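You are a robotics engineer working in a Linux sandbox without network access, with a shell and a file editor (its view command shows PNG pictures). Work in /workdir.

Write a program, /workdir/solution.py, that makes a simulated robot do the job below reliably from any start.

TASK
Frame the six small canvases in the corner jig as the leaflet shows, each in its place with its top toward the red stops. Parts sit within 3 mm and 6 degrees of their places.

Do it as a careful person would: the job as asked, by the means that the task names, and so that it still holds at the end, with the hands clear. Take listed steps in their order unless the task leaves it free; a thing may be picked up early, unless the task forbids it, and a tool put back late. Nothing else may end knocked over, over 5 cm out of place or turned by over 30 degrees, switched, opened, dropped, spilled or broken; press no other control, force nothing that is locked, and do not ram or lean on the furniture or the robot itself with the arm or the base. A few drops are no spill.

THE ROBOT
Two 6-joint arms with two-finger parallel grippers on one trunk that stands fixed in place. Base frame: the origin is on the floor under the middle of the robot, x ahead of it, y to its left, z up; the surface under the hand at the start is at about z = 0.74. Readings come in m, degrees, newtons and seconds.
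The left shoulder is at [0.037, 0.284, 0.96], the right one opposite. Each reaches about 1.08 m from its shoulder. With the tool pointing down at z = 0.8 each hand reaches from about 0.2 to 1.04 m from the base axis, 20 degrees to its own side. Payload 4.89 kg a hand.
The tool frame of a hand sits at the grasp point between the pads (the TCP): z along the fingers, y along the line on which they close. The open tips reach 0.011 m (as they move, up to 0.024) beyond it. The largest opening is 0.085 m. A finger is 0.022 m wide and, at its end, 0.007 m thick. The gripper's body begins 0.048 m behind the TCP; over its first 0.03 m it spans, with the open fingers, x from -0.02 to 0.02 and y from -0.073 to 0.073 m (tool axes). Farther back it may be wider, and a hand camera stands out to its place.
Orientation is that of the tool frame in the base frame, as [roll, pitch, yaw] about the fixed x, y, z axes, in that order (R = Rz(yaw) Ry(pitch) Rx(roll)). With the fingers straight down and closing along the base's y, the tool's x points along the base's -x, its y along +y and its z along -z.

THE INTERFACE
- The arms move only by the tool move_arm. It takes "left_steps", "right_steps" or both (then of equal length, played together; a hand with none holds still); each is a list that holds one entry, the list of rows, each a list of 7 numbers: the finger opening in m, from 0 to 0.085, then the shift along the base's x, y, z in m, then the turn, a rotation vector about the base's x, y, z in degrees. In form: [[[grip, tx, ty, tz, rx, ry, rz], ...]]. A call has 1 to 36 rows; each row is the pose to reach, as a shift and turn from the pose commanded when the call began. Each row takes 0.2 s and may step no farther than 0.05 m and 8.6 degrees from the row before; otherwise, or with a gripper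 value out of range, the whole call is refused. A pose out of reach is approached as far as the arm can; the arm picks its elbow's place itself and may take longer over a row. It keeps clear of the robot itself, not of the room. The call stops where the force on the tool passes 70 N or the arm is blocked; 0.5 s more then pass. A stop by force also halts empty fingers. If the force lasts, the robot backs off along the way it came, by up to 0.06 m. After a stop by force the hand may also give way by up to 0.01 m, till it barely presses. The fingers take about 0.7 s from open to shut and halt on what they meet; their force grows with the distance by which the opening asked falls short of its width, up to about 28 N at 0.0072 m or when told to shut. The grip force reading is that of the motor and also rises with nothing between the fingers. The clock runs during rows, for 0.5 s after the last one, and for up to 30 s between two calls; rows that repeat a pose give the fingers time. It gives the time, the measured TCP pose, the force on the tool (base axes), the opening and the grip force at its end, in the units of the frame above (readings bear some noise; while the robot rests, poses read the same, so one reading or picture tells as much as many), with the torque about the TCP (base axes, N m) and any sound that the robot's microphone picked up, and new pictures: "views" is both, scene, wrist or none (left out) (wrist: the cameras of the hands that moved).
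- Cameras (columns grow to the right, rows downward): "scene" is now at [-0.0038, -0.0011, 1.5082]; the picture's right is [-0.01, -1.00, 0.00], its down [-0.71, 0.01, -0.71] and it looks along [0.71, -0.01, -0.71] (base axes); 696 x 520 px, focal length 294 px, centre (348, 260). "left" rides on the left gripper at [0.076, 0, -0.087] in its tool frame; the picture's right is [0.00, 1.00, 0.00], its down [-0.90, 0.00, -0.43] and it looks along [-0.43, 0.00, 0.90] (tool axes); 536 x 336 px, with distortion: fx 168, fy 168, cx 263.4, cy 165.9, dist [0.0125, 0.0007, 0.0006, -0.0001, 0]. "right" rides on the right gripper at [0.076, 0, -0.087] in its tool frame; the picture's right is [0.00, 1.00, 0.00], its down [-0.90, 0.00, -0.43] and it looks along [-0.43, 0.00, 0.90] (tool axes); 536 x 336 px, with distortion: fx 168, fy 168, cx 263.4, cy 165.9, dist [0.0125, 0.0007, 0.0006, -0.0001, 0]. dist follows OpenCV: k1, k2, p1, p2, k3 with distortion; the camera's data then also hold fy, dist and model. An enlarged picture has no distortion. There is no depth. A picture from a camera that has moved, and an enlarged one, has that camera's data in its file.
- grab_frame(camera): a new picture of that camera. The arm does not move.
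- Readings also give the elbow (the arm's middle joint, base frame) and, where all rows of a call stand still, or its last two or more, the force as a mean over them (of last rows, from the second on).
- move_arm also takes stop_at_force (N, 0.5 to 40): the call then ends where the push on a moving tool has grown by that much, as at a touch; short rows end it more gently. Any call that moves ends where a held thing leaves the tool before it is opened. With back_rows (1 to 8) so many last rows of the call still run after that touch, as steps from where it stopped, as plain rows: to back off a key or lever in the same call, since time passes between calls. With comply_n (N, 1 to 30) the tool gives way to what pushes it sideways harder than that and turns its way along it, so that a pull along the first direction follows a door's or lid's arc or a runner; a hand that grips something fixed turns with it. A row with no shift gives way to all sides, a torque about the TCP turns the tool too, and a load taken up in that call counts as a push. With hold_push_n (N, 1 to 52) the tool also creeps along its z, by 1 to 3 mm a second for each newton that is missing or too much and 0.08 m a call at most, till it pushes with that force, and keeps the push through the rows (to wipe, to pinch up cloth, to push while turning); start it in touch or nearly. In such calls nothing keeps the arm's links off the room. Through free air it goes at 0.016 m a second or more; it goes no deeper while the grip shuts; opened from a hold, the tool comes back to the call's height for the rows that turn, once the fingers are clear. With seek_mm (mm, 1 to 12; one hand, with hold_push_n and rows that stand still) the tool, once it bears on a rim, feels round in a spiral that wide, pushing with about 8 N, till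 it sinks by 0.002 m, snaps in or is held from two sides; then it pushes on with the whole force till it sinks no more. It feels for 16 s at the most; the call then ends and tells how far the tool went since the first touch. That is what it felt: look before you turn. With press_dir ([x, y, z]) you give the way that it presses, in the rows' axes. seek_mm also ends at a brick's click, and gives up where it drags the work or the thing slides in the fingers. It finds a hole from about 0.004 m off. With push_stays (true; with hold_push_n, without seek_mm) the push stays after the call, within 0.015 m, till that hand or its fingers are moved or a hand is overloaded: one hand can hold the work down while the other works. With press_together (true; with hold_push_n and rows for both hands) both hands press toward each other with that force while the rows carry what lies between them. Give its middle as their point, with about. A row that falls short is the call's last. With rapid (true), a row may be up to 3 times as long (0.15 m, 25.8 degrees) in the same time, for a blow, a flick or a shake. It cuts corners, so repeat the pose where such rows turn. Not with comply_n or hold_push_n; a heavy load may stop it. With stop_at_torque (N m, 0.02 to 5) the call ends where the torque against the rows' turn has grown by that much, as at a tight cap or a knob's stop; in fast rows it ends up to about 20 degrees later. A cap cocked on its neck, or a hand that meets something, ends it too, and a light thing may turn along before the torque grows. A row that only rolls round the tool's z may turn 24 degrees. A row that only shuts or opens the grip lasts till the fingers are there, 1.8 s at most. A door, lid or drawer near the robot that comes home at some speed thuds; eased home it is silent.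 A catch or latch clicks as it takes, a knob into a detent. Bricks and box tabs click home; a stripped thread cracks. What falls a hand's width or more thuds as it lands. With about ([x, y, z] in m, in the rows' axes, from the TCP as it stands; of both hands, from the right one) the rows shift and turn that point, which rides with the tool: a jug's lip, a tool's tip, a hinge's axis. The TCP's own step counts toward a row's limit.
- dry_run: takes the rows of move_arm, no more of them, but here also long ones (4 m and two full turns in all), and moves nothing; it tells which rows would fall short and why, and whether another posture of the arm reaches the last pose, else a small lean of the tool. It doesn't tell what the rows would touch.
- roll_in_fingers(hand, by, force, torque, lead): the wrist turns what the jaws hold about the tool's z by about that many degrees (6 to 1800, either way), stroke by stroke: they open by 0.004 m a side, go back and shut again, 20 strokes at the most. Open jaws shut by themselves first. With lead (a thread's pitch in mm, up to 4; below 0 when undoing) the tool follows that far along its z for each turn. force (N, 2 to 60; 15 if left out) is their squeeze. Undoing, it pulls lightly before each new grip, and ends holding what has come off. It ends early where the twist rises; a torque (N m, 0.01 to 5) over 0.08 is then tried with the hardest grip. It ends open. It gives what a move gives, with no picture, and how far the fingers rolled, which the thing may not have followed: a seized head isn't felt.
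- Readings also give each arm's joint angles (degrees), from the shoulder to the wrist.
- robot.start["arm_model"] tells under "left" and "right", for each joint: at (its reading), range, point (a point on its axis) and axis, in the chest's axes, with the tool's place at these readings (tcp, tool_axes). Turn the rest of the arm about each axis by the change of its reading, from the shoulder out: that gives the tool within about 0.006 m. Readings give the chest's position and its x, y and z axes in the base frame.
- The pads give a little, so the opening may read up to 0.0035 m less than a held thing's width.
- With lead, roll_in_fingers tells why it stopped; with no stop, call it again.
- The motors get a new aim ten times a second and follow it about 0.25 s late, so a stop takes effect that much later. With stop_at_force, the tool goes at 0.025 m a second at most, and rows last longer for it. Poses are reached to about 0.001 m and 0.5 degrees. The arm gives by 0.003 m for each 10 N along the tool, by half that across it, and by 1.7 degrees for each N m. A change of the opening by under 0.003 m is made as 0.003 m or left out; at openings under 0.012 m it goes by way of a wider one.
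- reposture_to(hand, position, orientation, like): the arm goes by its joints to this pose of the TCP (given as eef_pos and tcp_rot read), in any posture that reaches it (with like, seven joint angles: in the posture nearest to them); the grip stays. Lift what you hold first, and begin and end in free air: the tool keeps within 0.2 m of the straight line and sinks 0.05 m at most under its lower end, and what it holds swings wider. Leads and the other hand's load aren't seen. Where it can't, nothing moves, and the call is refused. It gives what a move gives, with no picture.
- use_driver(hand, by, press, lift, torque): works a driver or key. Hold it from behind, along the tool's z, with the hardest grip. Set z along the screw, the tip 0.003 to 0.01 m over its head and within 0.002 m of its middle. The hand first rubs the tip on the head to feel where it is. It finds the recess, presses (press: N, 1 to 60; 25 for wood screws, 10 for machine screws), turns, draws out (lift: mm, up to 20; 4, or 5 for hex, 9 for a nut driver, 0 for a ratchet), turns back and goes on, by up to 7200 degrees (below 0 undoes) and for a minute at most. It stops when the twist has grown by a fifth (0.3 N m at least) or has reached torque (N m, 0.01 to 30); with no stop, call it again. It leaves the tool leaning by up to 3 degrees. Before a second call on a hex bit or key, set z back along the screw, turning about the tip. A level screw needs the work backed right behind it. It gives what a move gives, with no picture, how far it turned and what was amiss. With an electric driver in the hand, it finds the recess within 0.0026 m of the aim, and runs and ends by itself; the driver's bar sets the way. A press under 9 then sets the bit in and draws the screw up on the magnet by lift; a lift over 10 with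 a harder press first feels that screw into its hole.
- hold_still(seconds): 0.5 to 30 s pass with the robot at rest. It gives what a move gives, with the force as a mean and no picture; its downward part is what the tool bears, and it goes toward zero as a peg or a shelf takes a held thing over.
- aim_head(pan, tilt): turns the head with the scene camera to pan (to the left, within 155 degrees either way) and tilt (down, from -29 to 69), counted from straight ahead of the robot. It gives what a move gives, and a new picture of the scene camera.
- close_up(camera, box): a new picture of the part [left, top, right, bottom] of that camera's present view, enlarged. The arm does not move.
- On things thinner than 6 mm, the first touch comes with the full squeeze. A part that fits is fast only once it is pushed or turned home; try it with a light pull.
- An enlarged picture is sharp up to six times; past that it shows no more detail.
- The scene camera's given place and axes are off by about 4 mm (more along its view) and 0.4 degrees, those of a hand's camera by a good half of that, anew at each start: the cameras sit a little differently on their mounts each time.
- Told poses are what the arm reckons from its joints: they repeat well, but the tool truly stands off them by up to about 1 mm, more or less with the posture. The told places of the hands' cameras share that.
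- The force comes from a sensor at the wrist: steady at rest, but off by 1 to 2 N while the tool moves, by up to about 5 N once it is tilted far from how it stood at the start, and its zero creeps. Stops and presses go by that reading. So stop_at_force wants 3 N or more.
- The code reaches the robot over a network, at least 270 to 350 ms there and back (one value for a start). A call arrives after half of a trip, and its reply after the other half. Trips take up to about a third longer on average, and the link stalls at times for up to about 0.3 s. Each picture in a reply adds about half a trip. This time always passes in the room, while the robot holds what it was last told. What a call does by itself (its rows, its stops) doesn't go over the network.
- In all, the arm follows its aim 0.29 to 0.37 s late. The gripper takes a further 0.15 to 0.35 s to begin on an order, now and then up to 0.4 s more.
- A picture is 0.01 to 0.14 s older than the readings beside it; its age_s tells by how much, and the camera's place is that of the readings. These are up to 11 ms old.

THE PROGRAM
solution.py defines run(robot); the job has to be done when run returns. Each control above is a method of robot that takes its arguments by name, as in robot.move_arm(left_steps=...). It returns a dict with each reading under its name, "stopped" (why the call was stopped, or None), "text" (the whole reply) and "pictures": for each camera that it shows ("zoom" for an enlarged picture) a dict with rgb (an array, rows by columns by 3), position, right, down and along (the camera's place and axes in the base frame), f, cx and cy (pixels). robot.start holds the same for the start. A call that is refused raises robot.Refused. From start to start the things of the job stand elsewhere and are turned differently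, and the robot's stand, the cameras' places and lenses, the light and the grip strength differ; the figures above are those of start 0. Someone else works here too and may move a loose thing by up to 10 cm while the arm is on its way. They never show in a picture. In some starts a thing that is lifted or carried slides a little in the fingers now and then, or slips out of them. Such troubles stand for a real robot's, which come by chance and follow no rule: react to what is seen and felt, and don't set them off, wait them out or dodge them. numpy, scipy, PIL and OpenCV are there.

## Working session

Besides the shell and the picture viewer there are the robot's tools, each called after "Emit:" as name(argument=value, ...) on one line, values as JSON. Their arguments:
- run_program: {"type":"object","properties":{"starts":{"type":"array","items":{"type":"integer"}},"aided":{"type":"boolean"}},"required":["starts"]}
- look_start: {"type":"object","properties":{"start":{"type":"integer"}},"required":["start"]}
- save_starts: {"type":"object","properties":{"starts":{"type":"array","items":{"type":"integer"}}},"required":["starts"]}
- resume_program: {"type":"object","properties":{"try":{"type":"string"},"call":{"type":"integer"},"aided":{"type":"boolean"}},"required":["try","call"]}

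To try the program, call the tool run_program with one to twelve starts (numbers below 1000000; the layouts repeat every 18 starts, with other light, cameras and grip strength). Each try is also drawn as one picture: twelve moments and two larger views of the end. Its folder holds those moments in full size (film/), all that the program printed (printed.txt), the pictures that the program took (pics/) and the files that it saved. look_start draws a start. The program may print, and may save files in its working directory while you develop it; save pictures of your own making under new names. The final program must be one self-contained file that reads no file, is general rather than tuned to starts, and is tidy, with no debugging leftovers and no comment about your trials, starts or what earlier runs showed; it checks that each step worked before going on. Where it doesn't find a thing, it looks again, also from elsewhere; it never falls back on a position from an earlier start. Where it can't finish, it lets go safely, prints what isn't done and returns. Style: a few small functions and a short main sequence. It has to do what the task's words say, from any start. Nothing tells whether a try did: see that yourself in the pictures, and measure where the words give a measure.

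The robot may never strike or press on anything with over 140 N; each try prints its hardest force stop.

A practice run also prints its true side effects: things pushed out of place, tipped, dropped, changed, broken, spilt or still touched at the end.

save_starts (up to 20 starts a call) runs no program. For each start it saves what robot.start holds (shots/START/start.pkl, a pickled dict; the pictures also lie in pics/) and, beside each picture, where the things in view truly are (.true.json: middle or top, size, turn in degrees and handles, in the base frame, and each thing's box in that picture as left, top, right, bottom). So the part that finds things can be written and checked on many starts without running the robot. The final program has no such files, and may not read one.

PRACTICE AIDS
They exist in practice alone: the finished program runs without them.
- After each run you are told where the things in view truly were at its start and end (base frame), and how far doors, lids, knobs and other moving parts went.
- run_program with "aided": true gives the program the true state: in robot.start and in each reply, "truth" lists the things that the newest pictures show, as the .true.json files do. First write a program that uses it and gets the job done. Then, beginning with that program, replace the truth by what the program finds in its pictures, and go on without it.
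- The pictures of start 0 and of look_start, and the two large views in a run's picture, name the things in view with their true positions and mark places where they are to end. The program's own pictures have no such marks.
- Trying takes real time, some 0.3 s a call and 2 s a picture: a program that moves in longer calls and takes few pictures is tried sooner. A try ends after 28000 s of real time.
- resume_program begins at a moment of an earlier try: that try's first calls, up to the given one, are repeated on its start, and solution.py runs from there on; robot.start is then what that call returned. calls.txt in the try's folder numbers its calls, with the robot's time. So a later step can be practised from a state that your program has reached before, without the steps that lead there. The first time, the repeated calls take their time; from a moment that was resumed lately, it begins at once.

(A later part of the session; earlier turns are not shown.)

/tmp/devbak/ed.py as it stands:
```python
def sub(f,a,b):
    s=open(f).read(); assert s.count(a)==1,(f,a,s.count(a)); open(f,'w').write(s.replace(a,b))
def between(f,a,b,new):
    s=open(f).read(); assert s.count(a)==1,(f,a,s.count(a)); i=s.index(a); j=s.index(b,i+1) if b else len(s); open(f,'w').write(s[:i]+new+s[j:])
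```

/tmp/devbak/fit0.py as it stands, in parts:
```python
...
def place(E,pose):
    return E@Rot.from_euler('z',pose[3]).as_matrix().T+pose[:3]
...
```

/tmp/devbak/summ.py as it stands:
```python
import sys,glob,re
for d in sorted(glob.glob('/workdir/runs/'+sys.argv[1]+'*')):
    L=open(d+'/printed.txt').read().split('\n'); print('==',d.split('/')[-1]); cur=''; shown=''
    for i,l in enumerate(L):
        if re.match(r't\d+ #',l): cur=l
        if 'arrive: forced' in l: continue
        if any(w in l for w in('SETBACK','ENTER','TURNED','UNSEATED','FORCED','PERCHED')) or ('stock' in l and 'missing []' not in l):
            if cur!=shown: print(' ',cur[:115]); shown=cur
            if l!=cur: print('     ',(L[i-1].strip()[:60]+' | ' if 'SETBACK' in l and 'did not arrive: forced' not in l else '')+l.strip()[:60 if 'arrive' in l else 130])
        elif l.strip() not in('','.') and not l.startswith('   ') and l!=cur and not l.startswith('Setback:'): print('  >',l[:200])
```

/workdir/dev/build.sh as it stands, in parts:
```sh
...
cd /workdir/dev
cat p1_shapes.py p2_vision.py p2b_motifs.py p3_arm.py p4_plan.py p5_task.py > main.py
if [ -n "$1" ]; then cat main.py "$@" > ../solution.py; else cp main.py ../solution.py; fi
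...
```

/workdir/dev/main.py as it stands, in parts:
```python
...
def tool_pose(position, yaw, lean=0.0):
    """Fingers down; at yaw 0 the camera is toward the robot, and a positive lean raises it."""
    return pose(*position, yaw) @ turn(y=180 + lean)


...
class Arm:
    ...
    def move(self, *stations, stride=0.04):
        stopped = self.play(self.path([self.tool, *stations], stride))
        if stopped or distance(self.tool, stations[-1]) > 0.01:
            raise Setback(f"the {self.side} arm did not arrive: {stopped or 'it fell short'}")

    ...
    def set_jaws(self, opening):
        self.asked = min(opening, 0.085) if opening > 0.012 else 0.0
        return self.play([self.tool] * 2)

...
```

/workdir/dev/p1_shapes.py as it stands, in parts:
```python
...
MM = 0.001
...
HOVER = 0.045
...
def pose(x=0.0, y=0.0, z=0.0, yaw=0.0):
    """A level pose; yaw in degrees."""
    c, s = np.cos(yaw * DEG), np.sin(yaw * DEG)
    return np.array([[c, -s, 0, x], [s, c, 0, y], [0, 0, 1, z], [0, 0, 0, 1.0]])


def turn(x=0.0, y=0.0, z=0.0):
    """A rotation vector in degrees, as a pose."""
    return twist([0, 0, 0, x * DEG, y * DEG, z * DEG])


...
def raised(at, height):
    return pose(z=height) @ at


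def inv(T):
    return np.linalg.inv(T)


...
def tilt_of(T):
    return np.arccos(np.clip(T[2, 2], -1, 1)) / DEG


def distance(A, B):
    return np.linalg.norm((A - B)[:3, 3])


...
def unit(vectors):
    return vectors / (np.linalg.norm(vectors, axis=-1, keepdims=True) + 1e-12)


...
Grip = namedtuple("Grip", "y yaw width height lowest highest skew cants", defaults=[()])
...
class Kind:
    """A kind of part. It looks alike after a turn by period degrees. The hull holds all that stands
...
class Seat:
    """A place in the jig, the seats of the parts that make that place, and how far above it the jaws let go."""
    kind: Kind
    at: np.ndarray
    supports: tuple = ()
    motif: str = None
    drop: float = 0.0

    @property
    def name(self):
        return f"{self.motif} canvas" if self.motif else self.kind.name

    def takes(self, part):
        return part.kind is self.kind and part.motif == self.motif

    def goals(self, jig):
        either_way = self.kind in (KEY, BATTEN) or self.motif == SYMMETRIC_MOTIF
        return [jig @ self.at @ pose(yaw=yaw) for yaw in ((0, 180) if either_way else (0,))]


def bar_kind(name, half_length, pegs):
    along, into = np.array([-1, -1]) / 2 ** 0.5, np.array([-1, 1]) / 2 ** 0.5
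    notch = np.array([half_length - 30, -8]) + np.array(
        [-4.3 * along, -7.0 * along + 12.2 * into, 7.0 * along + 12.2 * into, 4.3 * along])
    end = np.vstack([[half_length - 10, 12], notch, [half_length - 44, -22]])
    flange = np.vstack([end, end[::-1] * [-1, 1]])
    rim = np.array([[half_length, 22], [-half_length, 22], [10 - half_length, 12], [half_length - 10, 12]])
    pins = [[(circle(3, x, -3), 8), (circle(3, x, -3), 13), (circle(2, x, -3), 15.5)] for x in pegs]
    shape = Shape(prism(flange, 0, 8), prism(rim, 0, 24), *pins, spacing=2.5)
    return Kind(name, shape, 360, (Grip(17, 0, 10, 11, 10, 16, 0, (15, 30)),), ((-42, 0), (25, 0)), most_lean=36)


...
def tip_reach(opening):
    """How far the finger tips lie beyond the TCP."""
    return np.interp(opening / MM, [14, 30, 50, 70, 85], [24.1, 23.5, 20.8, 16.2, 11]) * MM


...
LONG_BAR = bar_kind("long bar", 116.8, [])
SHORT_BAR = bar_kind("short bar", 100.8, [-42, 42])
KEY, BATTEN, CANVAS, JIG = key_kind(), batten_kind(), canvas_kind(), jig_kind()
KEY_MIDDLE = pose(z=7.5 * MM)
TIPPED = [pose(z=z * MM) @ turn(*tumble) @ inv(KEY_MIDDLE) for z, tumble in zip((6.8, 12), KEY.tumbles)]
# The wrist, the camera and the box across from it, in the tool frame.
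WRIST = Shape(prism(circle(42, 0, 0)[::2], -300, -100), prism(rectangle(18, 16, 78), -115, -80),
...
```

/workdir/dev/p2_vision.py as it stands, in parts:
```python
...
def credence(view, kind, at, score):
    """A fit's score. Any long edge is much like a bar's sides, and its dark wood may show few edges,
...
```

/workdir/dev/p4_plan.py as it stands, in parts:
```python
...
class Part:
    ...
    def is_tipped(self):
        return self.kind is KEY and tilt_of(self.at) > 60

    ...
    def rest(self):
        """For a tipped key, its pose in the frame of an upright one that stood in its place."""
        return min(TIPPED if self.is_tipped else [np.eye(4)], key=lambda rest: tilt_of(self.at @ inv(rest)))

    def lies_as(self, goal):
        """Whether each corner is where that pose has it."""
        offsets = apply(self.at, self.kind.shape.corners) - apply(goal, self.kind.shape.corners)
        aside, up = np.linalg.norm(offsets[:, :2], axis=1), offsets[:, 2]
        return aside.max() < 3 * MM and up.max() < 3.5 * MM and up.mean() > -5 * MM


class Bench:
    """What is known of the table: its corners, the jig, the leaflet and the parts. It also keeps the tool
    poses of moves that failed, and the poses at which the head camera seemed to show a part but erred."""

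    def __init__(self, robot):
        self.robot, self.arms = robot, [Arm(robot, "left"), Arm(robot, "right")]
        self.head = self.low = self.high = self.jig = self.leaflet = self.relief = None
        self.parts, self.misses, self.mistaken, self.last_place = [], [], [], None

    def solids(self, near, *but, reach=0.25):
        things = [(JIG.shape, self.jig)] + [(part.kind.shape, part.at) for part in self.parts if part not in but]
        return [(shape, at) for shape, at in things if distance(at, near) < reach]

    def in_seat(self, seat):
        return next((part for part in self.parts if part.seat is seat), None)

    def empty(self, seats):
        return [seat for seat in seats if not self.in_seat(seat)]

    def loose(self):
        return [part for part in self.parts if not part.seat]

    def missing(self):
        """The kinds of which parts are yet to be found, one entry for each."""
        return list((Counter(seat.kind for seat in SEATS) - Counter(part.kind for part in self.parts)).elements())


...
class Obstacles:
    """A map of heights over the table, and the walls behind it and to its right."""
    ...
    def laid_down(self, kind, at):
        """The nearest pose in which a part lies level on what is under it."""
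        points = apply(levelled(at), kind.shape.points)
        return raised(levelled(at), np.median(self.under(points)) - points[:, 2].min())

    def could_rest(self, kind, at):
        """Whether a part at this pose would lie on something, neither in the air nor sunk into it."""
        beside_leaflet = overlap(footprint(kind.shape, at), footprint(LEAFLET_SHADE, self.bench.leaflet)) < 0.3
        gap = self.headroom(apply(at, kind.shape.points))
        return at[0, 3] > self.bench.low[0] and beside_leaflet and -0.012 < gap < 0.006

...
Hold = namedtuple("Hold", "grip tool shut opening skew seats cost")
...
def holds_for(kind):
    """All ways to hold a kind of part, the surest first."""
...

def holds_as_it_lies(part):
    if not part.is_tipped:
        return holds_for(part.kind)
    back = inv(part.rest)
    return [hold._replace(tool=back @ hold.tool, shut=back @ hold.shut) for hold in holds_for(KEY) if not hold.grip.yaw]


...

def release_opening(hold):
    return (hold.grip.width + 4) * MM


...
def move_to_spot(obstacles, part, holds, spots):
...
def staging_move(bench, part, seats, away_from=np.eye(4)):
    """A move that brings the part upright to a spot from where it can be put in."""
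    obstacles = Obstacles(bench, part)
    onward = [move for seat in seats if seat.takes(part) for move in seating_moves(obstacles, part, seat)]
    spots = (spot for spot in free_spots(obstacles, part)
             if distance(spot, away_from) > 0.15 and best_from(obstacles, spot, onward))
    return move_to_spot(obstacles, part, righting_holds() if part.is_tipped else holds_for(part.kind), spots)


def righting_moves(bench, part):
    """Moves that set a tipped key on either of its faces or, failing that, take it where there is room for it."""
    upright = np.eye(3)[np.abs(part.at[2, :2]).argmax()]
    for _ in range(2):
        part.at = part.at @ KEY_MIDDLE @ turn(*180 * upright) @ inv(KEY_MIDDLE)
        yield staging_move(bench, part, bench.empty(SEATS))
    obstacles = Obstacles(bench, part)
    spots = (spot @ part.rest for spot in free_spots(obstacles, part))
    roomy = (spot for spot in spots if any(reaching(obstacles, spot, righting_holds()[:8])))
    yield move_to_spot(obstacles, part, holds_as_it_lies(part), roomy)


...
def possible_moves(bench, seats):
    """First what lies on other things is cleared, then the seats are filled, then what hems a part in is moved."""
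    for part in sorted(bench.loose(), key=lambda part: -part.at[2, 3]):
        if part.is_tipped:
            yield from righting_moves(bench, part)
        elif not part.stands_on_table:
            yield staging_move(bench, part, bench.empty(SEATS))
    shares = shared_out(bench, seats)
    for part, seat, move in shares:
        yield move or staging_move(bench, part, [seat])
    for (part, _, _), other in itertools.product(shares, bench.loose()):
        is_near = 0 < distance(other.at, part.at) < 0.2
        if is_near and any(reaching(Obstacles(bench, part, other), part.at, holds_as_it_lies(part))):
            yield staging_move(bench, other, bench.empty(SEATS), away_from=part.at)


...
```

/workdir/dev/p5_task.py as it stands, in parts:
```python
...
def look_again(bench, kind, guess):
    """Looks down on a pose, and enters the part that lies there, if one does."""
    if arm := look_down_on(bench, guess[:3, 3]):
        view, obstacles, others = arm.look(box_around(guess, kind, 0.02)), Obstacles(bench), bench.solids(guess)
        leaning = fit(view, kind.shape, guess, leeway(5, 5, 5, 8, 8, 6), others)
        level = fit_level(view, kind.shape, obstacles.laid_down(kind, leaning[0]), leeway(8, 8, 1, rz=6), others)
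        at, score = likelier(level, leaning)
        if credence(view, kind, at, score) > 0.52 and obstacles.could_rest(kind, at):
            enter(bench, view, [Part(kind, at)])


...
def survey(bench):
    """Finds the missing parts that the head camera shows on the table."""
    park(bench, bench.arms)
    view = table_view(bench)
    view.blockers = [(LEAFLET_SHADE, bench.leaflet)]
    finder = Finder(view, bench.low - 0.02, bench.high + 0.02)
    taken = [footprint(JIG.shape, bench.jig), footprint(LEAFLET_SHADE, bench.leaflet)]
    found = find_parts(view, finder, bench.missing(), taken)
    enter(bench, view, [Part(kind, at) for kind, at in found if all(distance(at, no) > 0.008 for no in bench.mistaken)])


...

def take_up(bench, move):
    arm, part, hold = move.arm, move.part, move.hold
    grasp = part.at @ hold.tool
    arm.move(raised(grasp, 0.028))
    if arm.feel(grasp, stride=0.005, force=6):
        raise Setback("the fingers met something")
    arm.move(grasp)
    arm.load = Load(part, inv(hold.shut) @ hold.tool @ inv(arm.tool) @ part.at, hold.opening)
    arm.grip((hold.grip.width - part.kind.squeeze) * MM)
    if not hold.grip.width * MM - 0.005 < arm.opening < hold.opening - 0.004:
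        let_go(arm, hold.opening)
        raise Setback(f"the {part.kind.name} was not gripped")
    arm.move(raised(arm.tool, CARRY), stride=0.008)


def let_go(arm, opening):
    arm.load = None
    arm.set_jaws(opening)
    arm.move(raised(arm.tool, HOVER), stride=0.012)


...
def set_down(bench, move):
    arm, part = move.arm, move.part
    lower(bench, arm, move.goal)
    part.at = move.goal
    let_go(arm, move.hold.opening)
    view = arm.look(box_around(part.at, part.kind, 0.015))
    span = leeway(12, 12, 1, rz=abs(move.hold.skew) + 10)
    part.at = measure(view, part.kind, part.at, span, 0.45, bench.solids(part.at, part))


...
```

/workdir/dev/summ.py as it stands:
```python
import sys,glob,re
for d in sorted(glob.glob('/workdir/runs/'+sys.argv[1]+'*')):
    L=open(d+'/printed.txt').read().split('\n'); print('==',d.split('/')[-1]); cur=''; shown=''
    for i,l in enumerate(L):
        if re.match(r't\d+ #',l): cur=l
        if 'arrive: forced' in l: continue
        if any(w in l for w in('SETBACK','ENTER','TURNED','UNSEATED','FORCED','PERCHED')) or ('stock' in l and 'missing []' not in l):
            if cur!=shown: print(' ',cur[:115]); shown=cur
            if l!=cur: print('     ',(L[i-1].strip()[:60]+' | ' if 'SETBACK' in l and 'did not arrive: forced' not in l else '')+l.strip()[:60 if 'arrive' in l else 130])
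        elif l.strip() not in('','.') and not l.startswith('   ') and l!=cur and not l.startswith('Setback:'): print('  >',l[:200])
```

```bash
cd /workdir/dev; cat > /tmp/e5.py <<'E'
from ed import *
f='p1_shapes.py'
sub(f,"((-42, 0), (25, 0)), most_lean=36)","((-90, 0), (-42, 0), (25, 0)), most_lean=36)")
sub(f,"    return Kind(name, shape, 360, (Grip(17, 0, 10, 11, 10, 16, 0, (15, 30)),), ((-90","    grips = (Grip(17, 0, 10, 11, 10, 16, 0, (15, 30)),)\n    return Kind(name, shape, 360, grips, ((-90")
sub(f,"# The wrist, the camera","# A bar that is let go at this lean falls flat.\nPROPPED = pose(y=22 * MM) @ turn(x=-42) @ pose(y=-22 * MM)\n# The wrist, the camera")
f='p4_plan.py'
sub(f,"        return self.kind is KEY and tilt_of(self.at) > 60","        return self.kind in (KEY, LONG_BAR, SHORT_BAR) and tilt_of(self.at) > 60")
between(f,"    @property\n    def rest(self):","    def lies_as","")
between(f,"def holds_as_it_lies(part):","def release_opening",'''def key_rest(at):
    """The pose of a tipped key in the frame of an upright one that stood in its place."""
    return min(TIPPED, key=lambda rest: tilt_of(at @ inv(rest)))


def holds_as_it_lies(part):
    if not part.is_tipped:
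        return holds_for(part.kind)
    if part.kind is not KEY:
        return righting_holds(part.kind)
    back = inv(key_rest(part.at))
    return [hold._replace(tool=back @ hold.tool, shut=back @ hold.shut) for hold in holds_for(KEY) if not hold.grip.yaw]


@functools.lru_cache(maxsize=None)
def righting_holds(kind):
    """Holds that serve both for a tipped part and when it is set up again: across an edge of a key,
    or on the flange of a bar that lies on its back."""
    if kind is KEY:
        grips, middle, leans = KEY.grips, KEY_MIDDLE, (45, 35, 55, 25, 65)
    else:
        grips, middle, leans = [kind.grips[0]._replace(width=9)], pose(0, -6 * MM, 4 * MM) @ turn(x=90), (4, 12, 20, 28)
    holds = []
    for lean, short, side, grip, flip in itertools.product(leans, (1, 3, 5), (1, -1), grips, (0, 180)):
        back = pose(z=-tip_reach(grip.width * MM) - short * MM)
        tool = middle @ tool_pose((0, 0, 0), grip.yaw + flip, side * lean) @ back
        holds.append(Hold(grip, tool, tool, (grip.width + 9) * MM, 0, False, 0))
    return holds


''')
sub(f,'''    return move_to_spot(obstacles, part, righting_holds() if part.is_tipped else holds_for(part.kind), spots)
''','''    if not part.is_tipped:
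        return move_to_spot(obstacles, part, holds_for(part.kind), spots)
    spots = spots if part.kind is KEY else (spot @ PROPPED for spot in spots)
    return move_to_spot(obstacles, part, righting_holds(part.kind), spots)
''')
sub(f,"def righting_moves(bench, part):","def key_righting_moves(bench, part):")
sub(f,"spot @ part.rest for","spot @ key_rest(part.at) for")
sub(f,"righting_holds()[:8]","righting_holds(KEY)[:8]")
sub(f,"        if part.is_tipped:\n            yield from righting_moves","        if part.is_tipped and part.kind is KEY:\n            yield from key_righting_moves")
f='p5_task.py'
sub(f,"def take_up(bench, move):",'''def backed_off(tool, by, across):
    """The tool moved upward along the faces that lie across this direction."""
    return pose(*unit([0, 0, 1] - across * across[2]) * by) @ tool


def take_up(bench, move):''')
sub(f,"    arm.move(raised(grasp, 0.028))\n","    arm.move(backed_off(grasp, 0.028, (part.at @ hold.shut)[:3, 1]))\n")
sub(f,'''    arm.set_jaws(opening)
    arm.move(raised(arm.tool, HOVER), stride=0.012)''','''    arm.set_jaws(opening)
    arm.move(backed_off(arm.tool, 0.02, arm.tool[:3, 1]), raised(backed_off(arm.tool, 0.02, arm.tool[:3, 1]), HOVER - 0.02),
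             stride=0.012)''')
sub(f,'''    arm.move(backed_off(arm.tool, 0.02, arm.tool[:3, 1]), raised(backed_off(arm.tool, 0.02, arm.tool[:3, 1]), HOVER - 0.02),
             stride=0.012)''','''    clear = backed_off(arm.tool, HOVER / 2, arm.tool[:3, 1])
    arm.move(clear, raised(clear, HOVER / 2), stride=0.012)''')
sub(f,"    part.at = move.goal\n    let_go","    part.at = Obstacles(bench, part).laid_down(part.kind, move.goal)\n    let_go")
sub(f,"        if credence(view, kind, at, score) > 0.52 and obstacles.could_rest(kind, at):","        if credence(view, kind, at, score) > 0.52 and obstacles.could_rest(kind, at) and bench.doubts(at) < 3:")
sub(f,"if all(distance(at, no) > 0.008 for no in bench.mistaken)])","if not bench.doubts(at)])")
sub('p4_plan.py',"    def in_seat(self, seat):","    def doubts(self, at):\n        return sum(distance(at, mistake) < 0.008 for mistake in self.mistaken)\n\n    def in_seat(self, seat):")
sub('p4_plan.py',"the poses at which the head camera seemed to show a part but erred","the poses at which a part seemed to lie but could not be taken")
E
PYTHONPATH=. python3 /tmp/e5.py; ./build.sh dbg.py; grep -n "def stands_on_table" -A2 p4_plan.py; grep -n "run(\|calls" /workdir/runs/033_start34/calls.txt | head -3; sed -n '1p;170,178p' /workdir/runs/033_start34/calls.txt
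```

```text
1516 main.py
18:    def stands_on_table(self):
19-        return abs(self.at[2, 3] - TABLE_Z) < 0.006 and tilt_of(self.at) < 2
20-
1 2.8 s move_arm
170 430.1 s move_arm
171 431.2 s move_arm
172 433.0 s move_arm
173 434.6 s move_arm
174 436.5 s move_arm
175 438.3 s move_arm
176 440.1 s hold_still
177 441.8 s move_arm
178 443.6 s move_arm
```

Emit:
resume_program(try="027_start34", call=92, aided=true)

```text
start 34: the program ran to its end; ended at 1560 s after 642 calls; force stops 0; side effects: none; picture: runs/034_start34/film.png
truly, at the start (base frame, m): long frame bar middle [0.597, -0.043, 0.752], turned -85.0 degrees; short frame bar middle [0.705, 0.139, 0.752], turned -4.0 degrees; long frame bar middle [0.715, -0.305, 0.752], turned -3.0 degrees; short frame bar middle [0.715, -0.371, 0.752], turned 0.0 degrees; bow tie key middle [0.603, -0.243, 0.747], turned 73.0 degrees; bow tie key middle [0.806, -0.554, 0.747], turned 48.0 degrees; bow tie key middle [0.682, 0.329, 0.747], turned -66.0 degrees; bow tie key middle [0.597, 0.289, 0.747], turned 157.0 degrees; mounting batten middle [0.722, 0.436, 0.748], turned -153.0 degrees; mounting batten middle [0.693, -0.452, 0.748], turned 2.0 degrees; dandelion canvas middle [0.982, -0.511, 0.751], turned 30.0 degrees; zebra canvas middle [0.946, -0.339, 0.748], turned -102.0 degrees; ladybird canvas middle [0.788, 0.274, 0.751], turned 73.0 degrees; leopard canvas middle [1.073, 0.365, 0.748], turned 60.0 degrees; ginkgo canvas middle [0.881, -0.434, 0.748], turned -79.0 degrees; knot canvas middle [0.913, 0.269, 0.75], turned -7.0 degrees
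truly, at the end (base frame, m): long frame bar middle [0.686, -0.105, 0.761], turned -90.0 degrees; short frame bar middle [0.765, -0.01, 0.761], turned 180.0 degrees; long frame bar middle [0.844, -0.105, 0.761], turned 90.0 degrees; short frame bar middle [0.765, -0.2, 0.761], turned 0.0 degrees; bow tie key middle [0.694, -0.192, 0.756], turned 135.0 degrees; bow tie key middle [0.836, -0.192, 0.756], turned 45.0 degrees; bow tie key middle [0.694, -0.018, 0.756], turned -135.0 degrees; bow tie key middle [0.836, -0.018, 0.756], turned 135.0 degrees; mounting batten middle [0.722, -0.105, 0.765], turned 90.0 degrees; mounting batten middle [0.806, -0.105, 0.765], turned 90.0 degrees; dandelion canvas middle [0.806, -0.039, 0.776], turned -90.0 degrees; zebra canvas middle [0.806, -0.105, 0.773], turned -90.0 degrees; ladybird canvas middle [0.806, -0.171, 0.776], turned -90.0 degrees; leopard canvas middle [0.723, -0.039, 0.773], turned -90.0 degrees; ginkgo canvas middle [0.722, -0.105, 0.773], turned -90.0 degrees; knot canvas middle [0.722, -0.171, 0.775], turned -90.0 degrees
                                                                                                                                                                                                                                                                                                                                                                                                                                                                                                                                                                                                                                                                                                                                                                                                                                                                                                                                                                                                                                                                                                                                                                                                                                                                                                                                                 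                                                                                                                                                                                                                                                                                                                                                                                                                                                                                                                                                                                                                                                                                                                                                                                                                                                                                                                                                                                                                                                                                                                                                                                                                                                 .
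```

```bash
cd /workdir/dev; ls; cat build.sh; wc -l *.py; python3 summ.py 034 | cut -c1-175 | tail -80
```

```text
base0.py
build.sh
data.py
dbg.py
ed.py
fit0.py
g.png
g2.png
grid.py
m0.png
m1.png
main.py
meas1.py
meas2.py
meas3.py
meas4.py
meas5.py
mont.py
old
old2
old3
old4
p1_shapes.py
p2_vision.py
p2b_motifs.py
p3_arm.py
p4_plan.py
p5_task.py
prm.pkl
prm2.pkl
show.py
summ.py
t_col.py
t_mc.py
t_mc2.py
t_plan.py
t_rect.py
t_red.py
t_stray.py
t_survey.py
t_table.py
t_tip.py
t_why.py
t_z.py
tr.py
util.py
x1.py
x2.py
x_bounce.py
x_drop.py
x_wall.py
x_wall2.py
x_yaw.py
#!/bin/bash
cd /workdir/dev
cat p1_shapes.py p2_vision.py p2b_motifs.py p3_arm.py p4_plan.py p5_task.py > main.py
if [ -n "$1" ]; then cat main.py "$@" > ../solution.py; else cp main.py ../solution.py; fi
python3 -m py_compile ../solution.py && wc -l main.py
    29 base0.py
     5 data.py
   108 dbg.py
     4 ed.py
    95 fit0.py
    12 grid.py
  1516 main.py
    24 meas1.py
    47 meas2.py
    18 meas3.py
    30 meas4.py
    15 meas5.py
    20 mont.py
   316 p1_shapes.py
   276 p2_vision.py
    51 p2b_motifs.py
   134 p3_arm.py
   360 p4_plan.py
   379 p5_task.py
     5 show.py
    10 summ.py
    16 t_col.py
    20 t_mc.py
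     4 t_mc2.py
    48 t_plan.py
    42 t_rect.py
    14 t_red.py
    20 t_stray.py
    26 t_survey.py
    19 t_table.py
    24 t_tip.py
    12 t_why.py
    14 t_z.py
    12 tr.py
    12 util.py
    18 x1.py
    18 x2.py
    27 x_bounce.py
    13 x_drop.py
    10 x_wall.py
    19 x_wall2.py
    18 x_yaw.py
  3860 total
== 034_start34
      stock 14 missing ['long bar', 'bow tie key'] 0.12
      ENTER long bar in  leaning truth [0.639, -0.063, 0.764] off [ 0. -0. -1.] yaw -90.0/89 tilt 47/45
      ENTER bow tie key in  leaning truth [0.597, 0.289, 0.747] off [ 0. -0.  0.] yaw 157.0/157 tilt 0/5
  t605 #110 long bar left from [0.648, -0.063] w 10 lean 0 skew 0 cant 0 to [-0.159, 0.036] STAGE PERCHED
  t631 #124 bow tie key left from [0.598, 0.288] w 13.6 lean 0 skew 0 cant 0 to [-0.16, 0.376] STAGE PERCHED
  t807 #223 bow tie key left from [0.608, 0.27] w 13.6 lean 0 skew 0 cant 0 to [0.071, 0.087]  
      fit80 sight 0.02 [-5.8 -3.1 0.0|0.0 0.0 7.3] f832 | SETBACK the bow tie key is not where it was seen
  > All six canvases are framed.
  > VERDICT OK worst 2.0
  > JIG [0.7655, -0.1056, 0.7489] -0.29 t 1559.6 cpu 262
```

```bash
cd /workdir/dev; cat dbg.py; cat x_drop.py
```

```text
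# ================= debug hooks
import pickle, sys, time, traceback, random
np.set_printoptions(suppress=True, precision=2, linewidth=200)
DBG={'n':0,'t':0,'views':[],'truth':{}}
def _fmt(T):
    e=untwist(T); return '[%.1f %.1f %.1f|%.1f %.1f %.1f]'%(*(e[:3]*1000),*(e[3:]/DEG))
class Spy:
    def __init__(s,r): s.r=r; s.start=r.start; s.Refused=r.Refused; s.calls=0; s.fix()
    def fix(s):
        if 'left' not in (s.start.get('pictures') or {}):
            s.start=dict(s.r.hold_still(seconds=1)); s.start['pictures']={c:s.r.grab_frame(camera=c)['pictures'][c] for c in('left','right')}
    def __getattr__(s,name):
        def f(**k):
            r=getattr(s.r,name)(**k); s.calls+=1; DBG['reply']=r; DBG['t']=r.get('t',DBG['t'])
            if r.get('truth') and r.get('pictures'): DBG['last']=r['truth']
            if name=='move_arm' and (r['stopped'] or 'stop_at_force' in k or 'hold_push_n' in k):
                side='left' if 'left_steps' in k else 'right'
                print('   #%d'%s.calls,'SEEK' if 'seek_mm' in k else 'guard',k.get('stop_at_force'),'z %.4f'%r[side+'_eef_pos'][2],r[side+'_force'],str(r['stopped']).split(':',1)[-1][:40] if r['stopped'] else '', [l[-70:] for l in r['text'].split('\n') if 'sound' in l.lower() or 'heard' in l.lower() or 'first touch' in l] or '')
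            return r
        return f
_fit=fit
def _draw(view,shape,at,blockers=()):
    DBG['n']+=1
    img=(np.clip(view.rgb/255.*1.2,0,1)**.8*255).astype(np.uint8).copy()
    k=2 if img.shape[1]<700 else 1
    img=cv2.resize(img,None,fx=k,fy=k,interpolation=cv2.INTER_CUBIC)
    p=apply(at,shape.points); p=p[view.shows(p,[(shape,at),*blockers])]
    for x,y in (view.project(p)+.5)*k-.5: cv2.circle(img,(int(x*8+.5),int(y*8+.5)),7,(0,255,0),-1,cv2.LINE_AA,3)
    cv2.imwrite('fit%03d.jpg'%DBG['n'],img[:,:,::-1],[cv2.IMWRITE_JPEG_QUALITY,80])
def fit(view,shape,guess,span,blockers=(),pivot=np.eye(4)):
    at,sc=_fit(view,shape,guess,span,blockers,pivot)
    F=sys._getframe(1); names=[]
    while F and len(names)<4: names.append(F.f_code.co_name); F=F.f_back
    who=next(n for n in names if n not in('measure','fit_level') and n[0]!='<')
    if who not in('find_parts','find_stray','find_jig','credence'):
        _draw(view,shape,at,blockers); print('   fit%d'%DBG['n'],who,'%.2f'%sc,_fmt(inv(guess)@at),'f%d'%view.f)
    return at,sc
def _truth_near(at,kind):
    T=[t for t in DBG.get('last') or [] if 'centre' in t and kind.name.split()[0] in t['name'] and kind.name.split()[-1] in t['name']]
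    if not T: return ''
    c=apply(at,(kind.shape.corners.min(0)+kind.shape.corners.max(0))/2); t=min(T,key=lambda t:np.linalg.norm(c-t['centre']))
    return 'truth %s off %s yaw %s/%d tilt %s/%d'%(t['centre'],((c-t['centre'])*1000).round(),t['yaw'],yaw_of(at),t.get('tilt'),tilt_of(at))
_stray=find_stray
def find_stray(view,kind,around,cr):
    t0=time.process_time(); at,sc=_stray(view,kind,around,cr); _draw(view,kind.shape,at)
    print('   fit%d STRAY'%DBG['n'],kind.name,'%.2f'%sc,'at',at[:3,3].round(3).tolist(),'around',around[:2].round(2).tolist(),_truth_near(at,kind))
    K={id(k.shape):k.name for k in (LONG_BAR,SHORT_BAR,KEY,BATTEN,CANVAS,JIG)}; b=DBG['bench']
    if len(DBG['views'])<40: DBG['views'].append(dict(n=DBG['n'],kind=kind.name,rgb=view.rgb,camera=view.camera,f=view.f,centre=view.centre,tool=view.blockers[0][1],leaflet=b.leaflet,solids=[(K[id(s)],a) for s,a in b.solids(pose(*around),reach=.4)],around=around,truth=DBG.get('last')))
    return at,sc
_enter=enter
def enter(bench,view,parts):
    _enter(bench,view,parts)
    if len(parts)==1 and sys._getframe(1).f_code.co_name!='survey': p=parts[0]; print('   ENTER',p.motif or p.kind.name,'in' if p in bench.parts else 'REJECTED','seat' if p.seat else '','level' if p.is_level else 'leaning',_truth_near(p.at,p.kind))
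    else: print('   stock',len(parts),'missing',[k.name for k in bench.missing()],min([round(float(p.top_evidence),2) for p in parts if p.motif and p.motif!='zebra'],default=''))
_top=read_top
def read_top(view,part):
    r=_top(view,part)
    if r and sys._getframe(1).f_code.co_name!='enter': print('   TURNED',part.motif,part.top_evidence)
    return r
_inspect=inspect
def inspect(bench):
    was=[(p,p.seat) for p in bench.parts if p.seat]; _inspect(bench)
    for p,s in was:
        if not p.seat: print('   UNSEATED',s.name)
_bi=Bench.__init__
def _bi2(s,r): _bi(s,r); DBG['bench']=s
Bench.__init__=_bi2
_next=next_move
def next_move(bench):
    DBG['bench']=bench; t0=time.process_time(); m=_next(bench)
    print('t%d #%d'%(DBG['t'],bench.robot.calls),m.part.motif or m.part.kind.name,m.arm.side,'from',m.part.at[:2,3].round(3).tolist(),'w',m.hold.grip.width,'lean',round(np.arcsin(m.hold.tool[2,0])/DEG),'skew',m.hold.skew,'cant',round(np.arcsin(m.hold.tool[2,1])/DEG),'to',(inv(bench.jig)@m.goal)[:2,3].round(3).tolist(),'' if m.seat else 'STAGE','' if m.part.stands_on_table else 'PERCHED')
    return m
_jaws=Arm.set_jaws
def _sj(self,o):
    was=self.opening; r=_jaws(self,o)
    if o<was and self.load: print('   jaws %.1f asked %.1f F %.1f'%(self.opening*1000,self.asked*1000,DBG['reply'][self.side+'_grip_force']))
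    return r
Arm.set_jaws=_sj
def _si(self,*a): Exception.__init__(self,*a); print('   SETBACK',*a)
Setback.__init__=_si
def verdict(spy):
    b=DBG['bench']
    if b.jig is None: return
    T=[t for t in spy.aim_head(pan=-4,tilt=46)['truth'] if 'size' in t and 'turn' not in t and any(w in t['name'] for w in('bar','key','batten','canvas'))]
    T=list({(t['name'],tuple(t['centre'])):t for t in T}.values()); bad=[]; worst=0
    for s in SEATS:
        g=b.jig@s.at; c=g[:3,3].copy(); c[2]={LONG_BAR:.761,SHORT_BAR:.761,KEY:.7563,BATTEN:.765}.get(s.kind) or dict(dandelion=.776,ladybird=.776,knot=.775).get(s.motif,.773)
        C=[t for t in T if (s.motif or s.kind.name.split()[0]) in t['name']]
        t=min(C,key=lambda t:np.linalg.norm(c-t['centre'])) if C else None
        d=np.linalg.norm((c-t['centre'])[:2]) if t else 9
        per=180 if len(s.goals(b.jig))>1 else 360; dy=abs((t['yaw']-yaw_of(g)+per/2)%per-per/2) if t else 0
        if s.kind in(LONG_BAR,SHORT_BAR) and t: dy=abs((t['yaw']-yaw_of(g))%360-180)
        if d>.003 or dy>4 or not -.002<t['centre'][2]-c[2]<.002: bad.append((s.name,t and t['centre'],t and t['yaw']))
        else: worst=max(worst,d)
    print('VERDICT','OK' if not bad else bad[:4],'worst %.1f'%(worst*1000))
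_run=run
def run(robot):
    spy=Spy(robot)
    try: _run(spy)
    except Exception: DBG['crash']=1; traceback.print_exc(limit=-4,file=sys.stdout)
    finally:
        if DBG.get('last'): verdict(spy)
        pickle.dump(DBG['views'],open('views.pkl','wb'))
        if DBG['bench'].jig is not None:
            b=DBG['bench']; pickle.dump((b.low,b.high,b.jig,b.leaflet,[(p.kind.name,p.at,p.motif,SEATS.index(p.seat) if p.seat else None) for p in b.parts],[a.tool for a in b.arms]),open('bench.pkl','wb'))
            print('JIG',b.jig[:3,3].round(4).tolist(),round(yaw_of(b.jig),2),'t',DBG['t'],'cpu',round(time.process_time()))
        if 'crash' not in DBG: print(' '*2600+'.')

_play=Arm.play
DBG['drops']=0
def _p(self,poses,**guard):
    who=sys._getframe(2).f_code.co_name; up=sys._getframe(3).f_code.co_name
    if self.load and not guard and who=='travel' and up in('line_up','lower') and sys._getframe(4).f_code.co_name!='withdraw' and 4<len(poses) and random.random()<P_DROP.get(self.load.part.kind.name,.2) and DBG['drops']<8:
        poses=poses[:36]; k=int(len(poses)*random.random()); DBG['drops']+=1
        rows=[[self.asked if i<k-2 else self.load.opening,*(at-self.tool)[:3,3],*untwist(at@inv(self.tool))[3:]/DEG] for i,at in enumerate(poses[:k+2])]
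        self.note(self.robot.move_arm(**{self.side+'_steps':[np.array(rows).tolist()]})); _play(self,[self.tool]*2)
        print('   FORCED at',(inv(DBG['bench'].jig)@self.tool)[:3,3].round(3).tolist()); return 'forced'
    return _play(self,poses,**guard)
Arm.play=_p
P_DROP={'bow tie key':.4,'canvas':.3}
```

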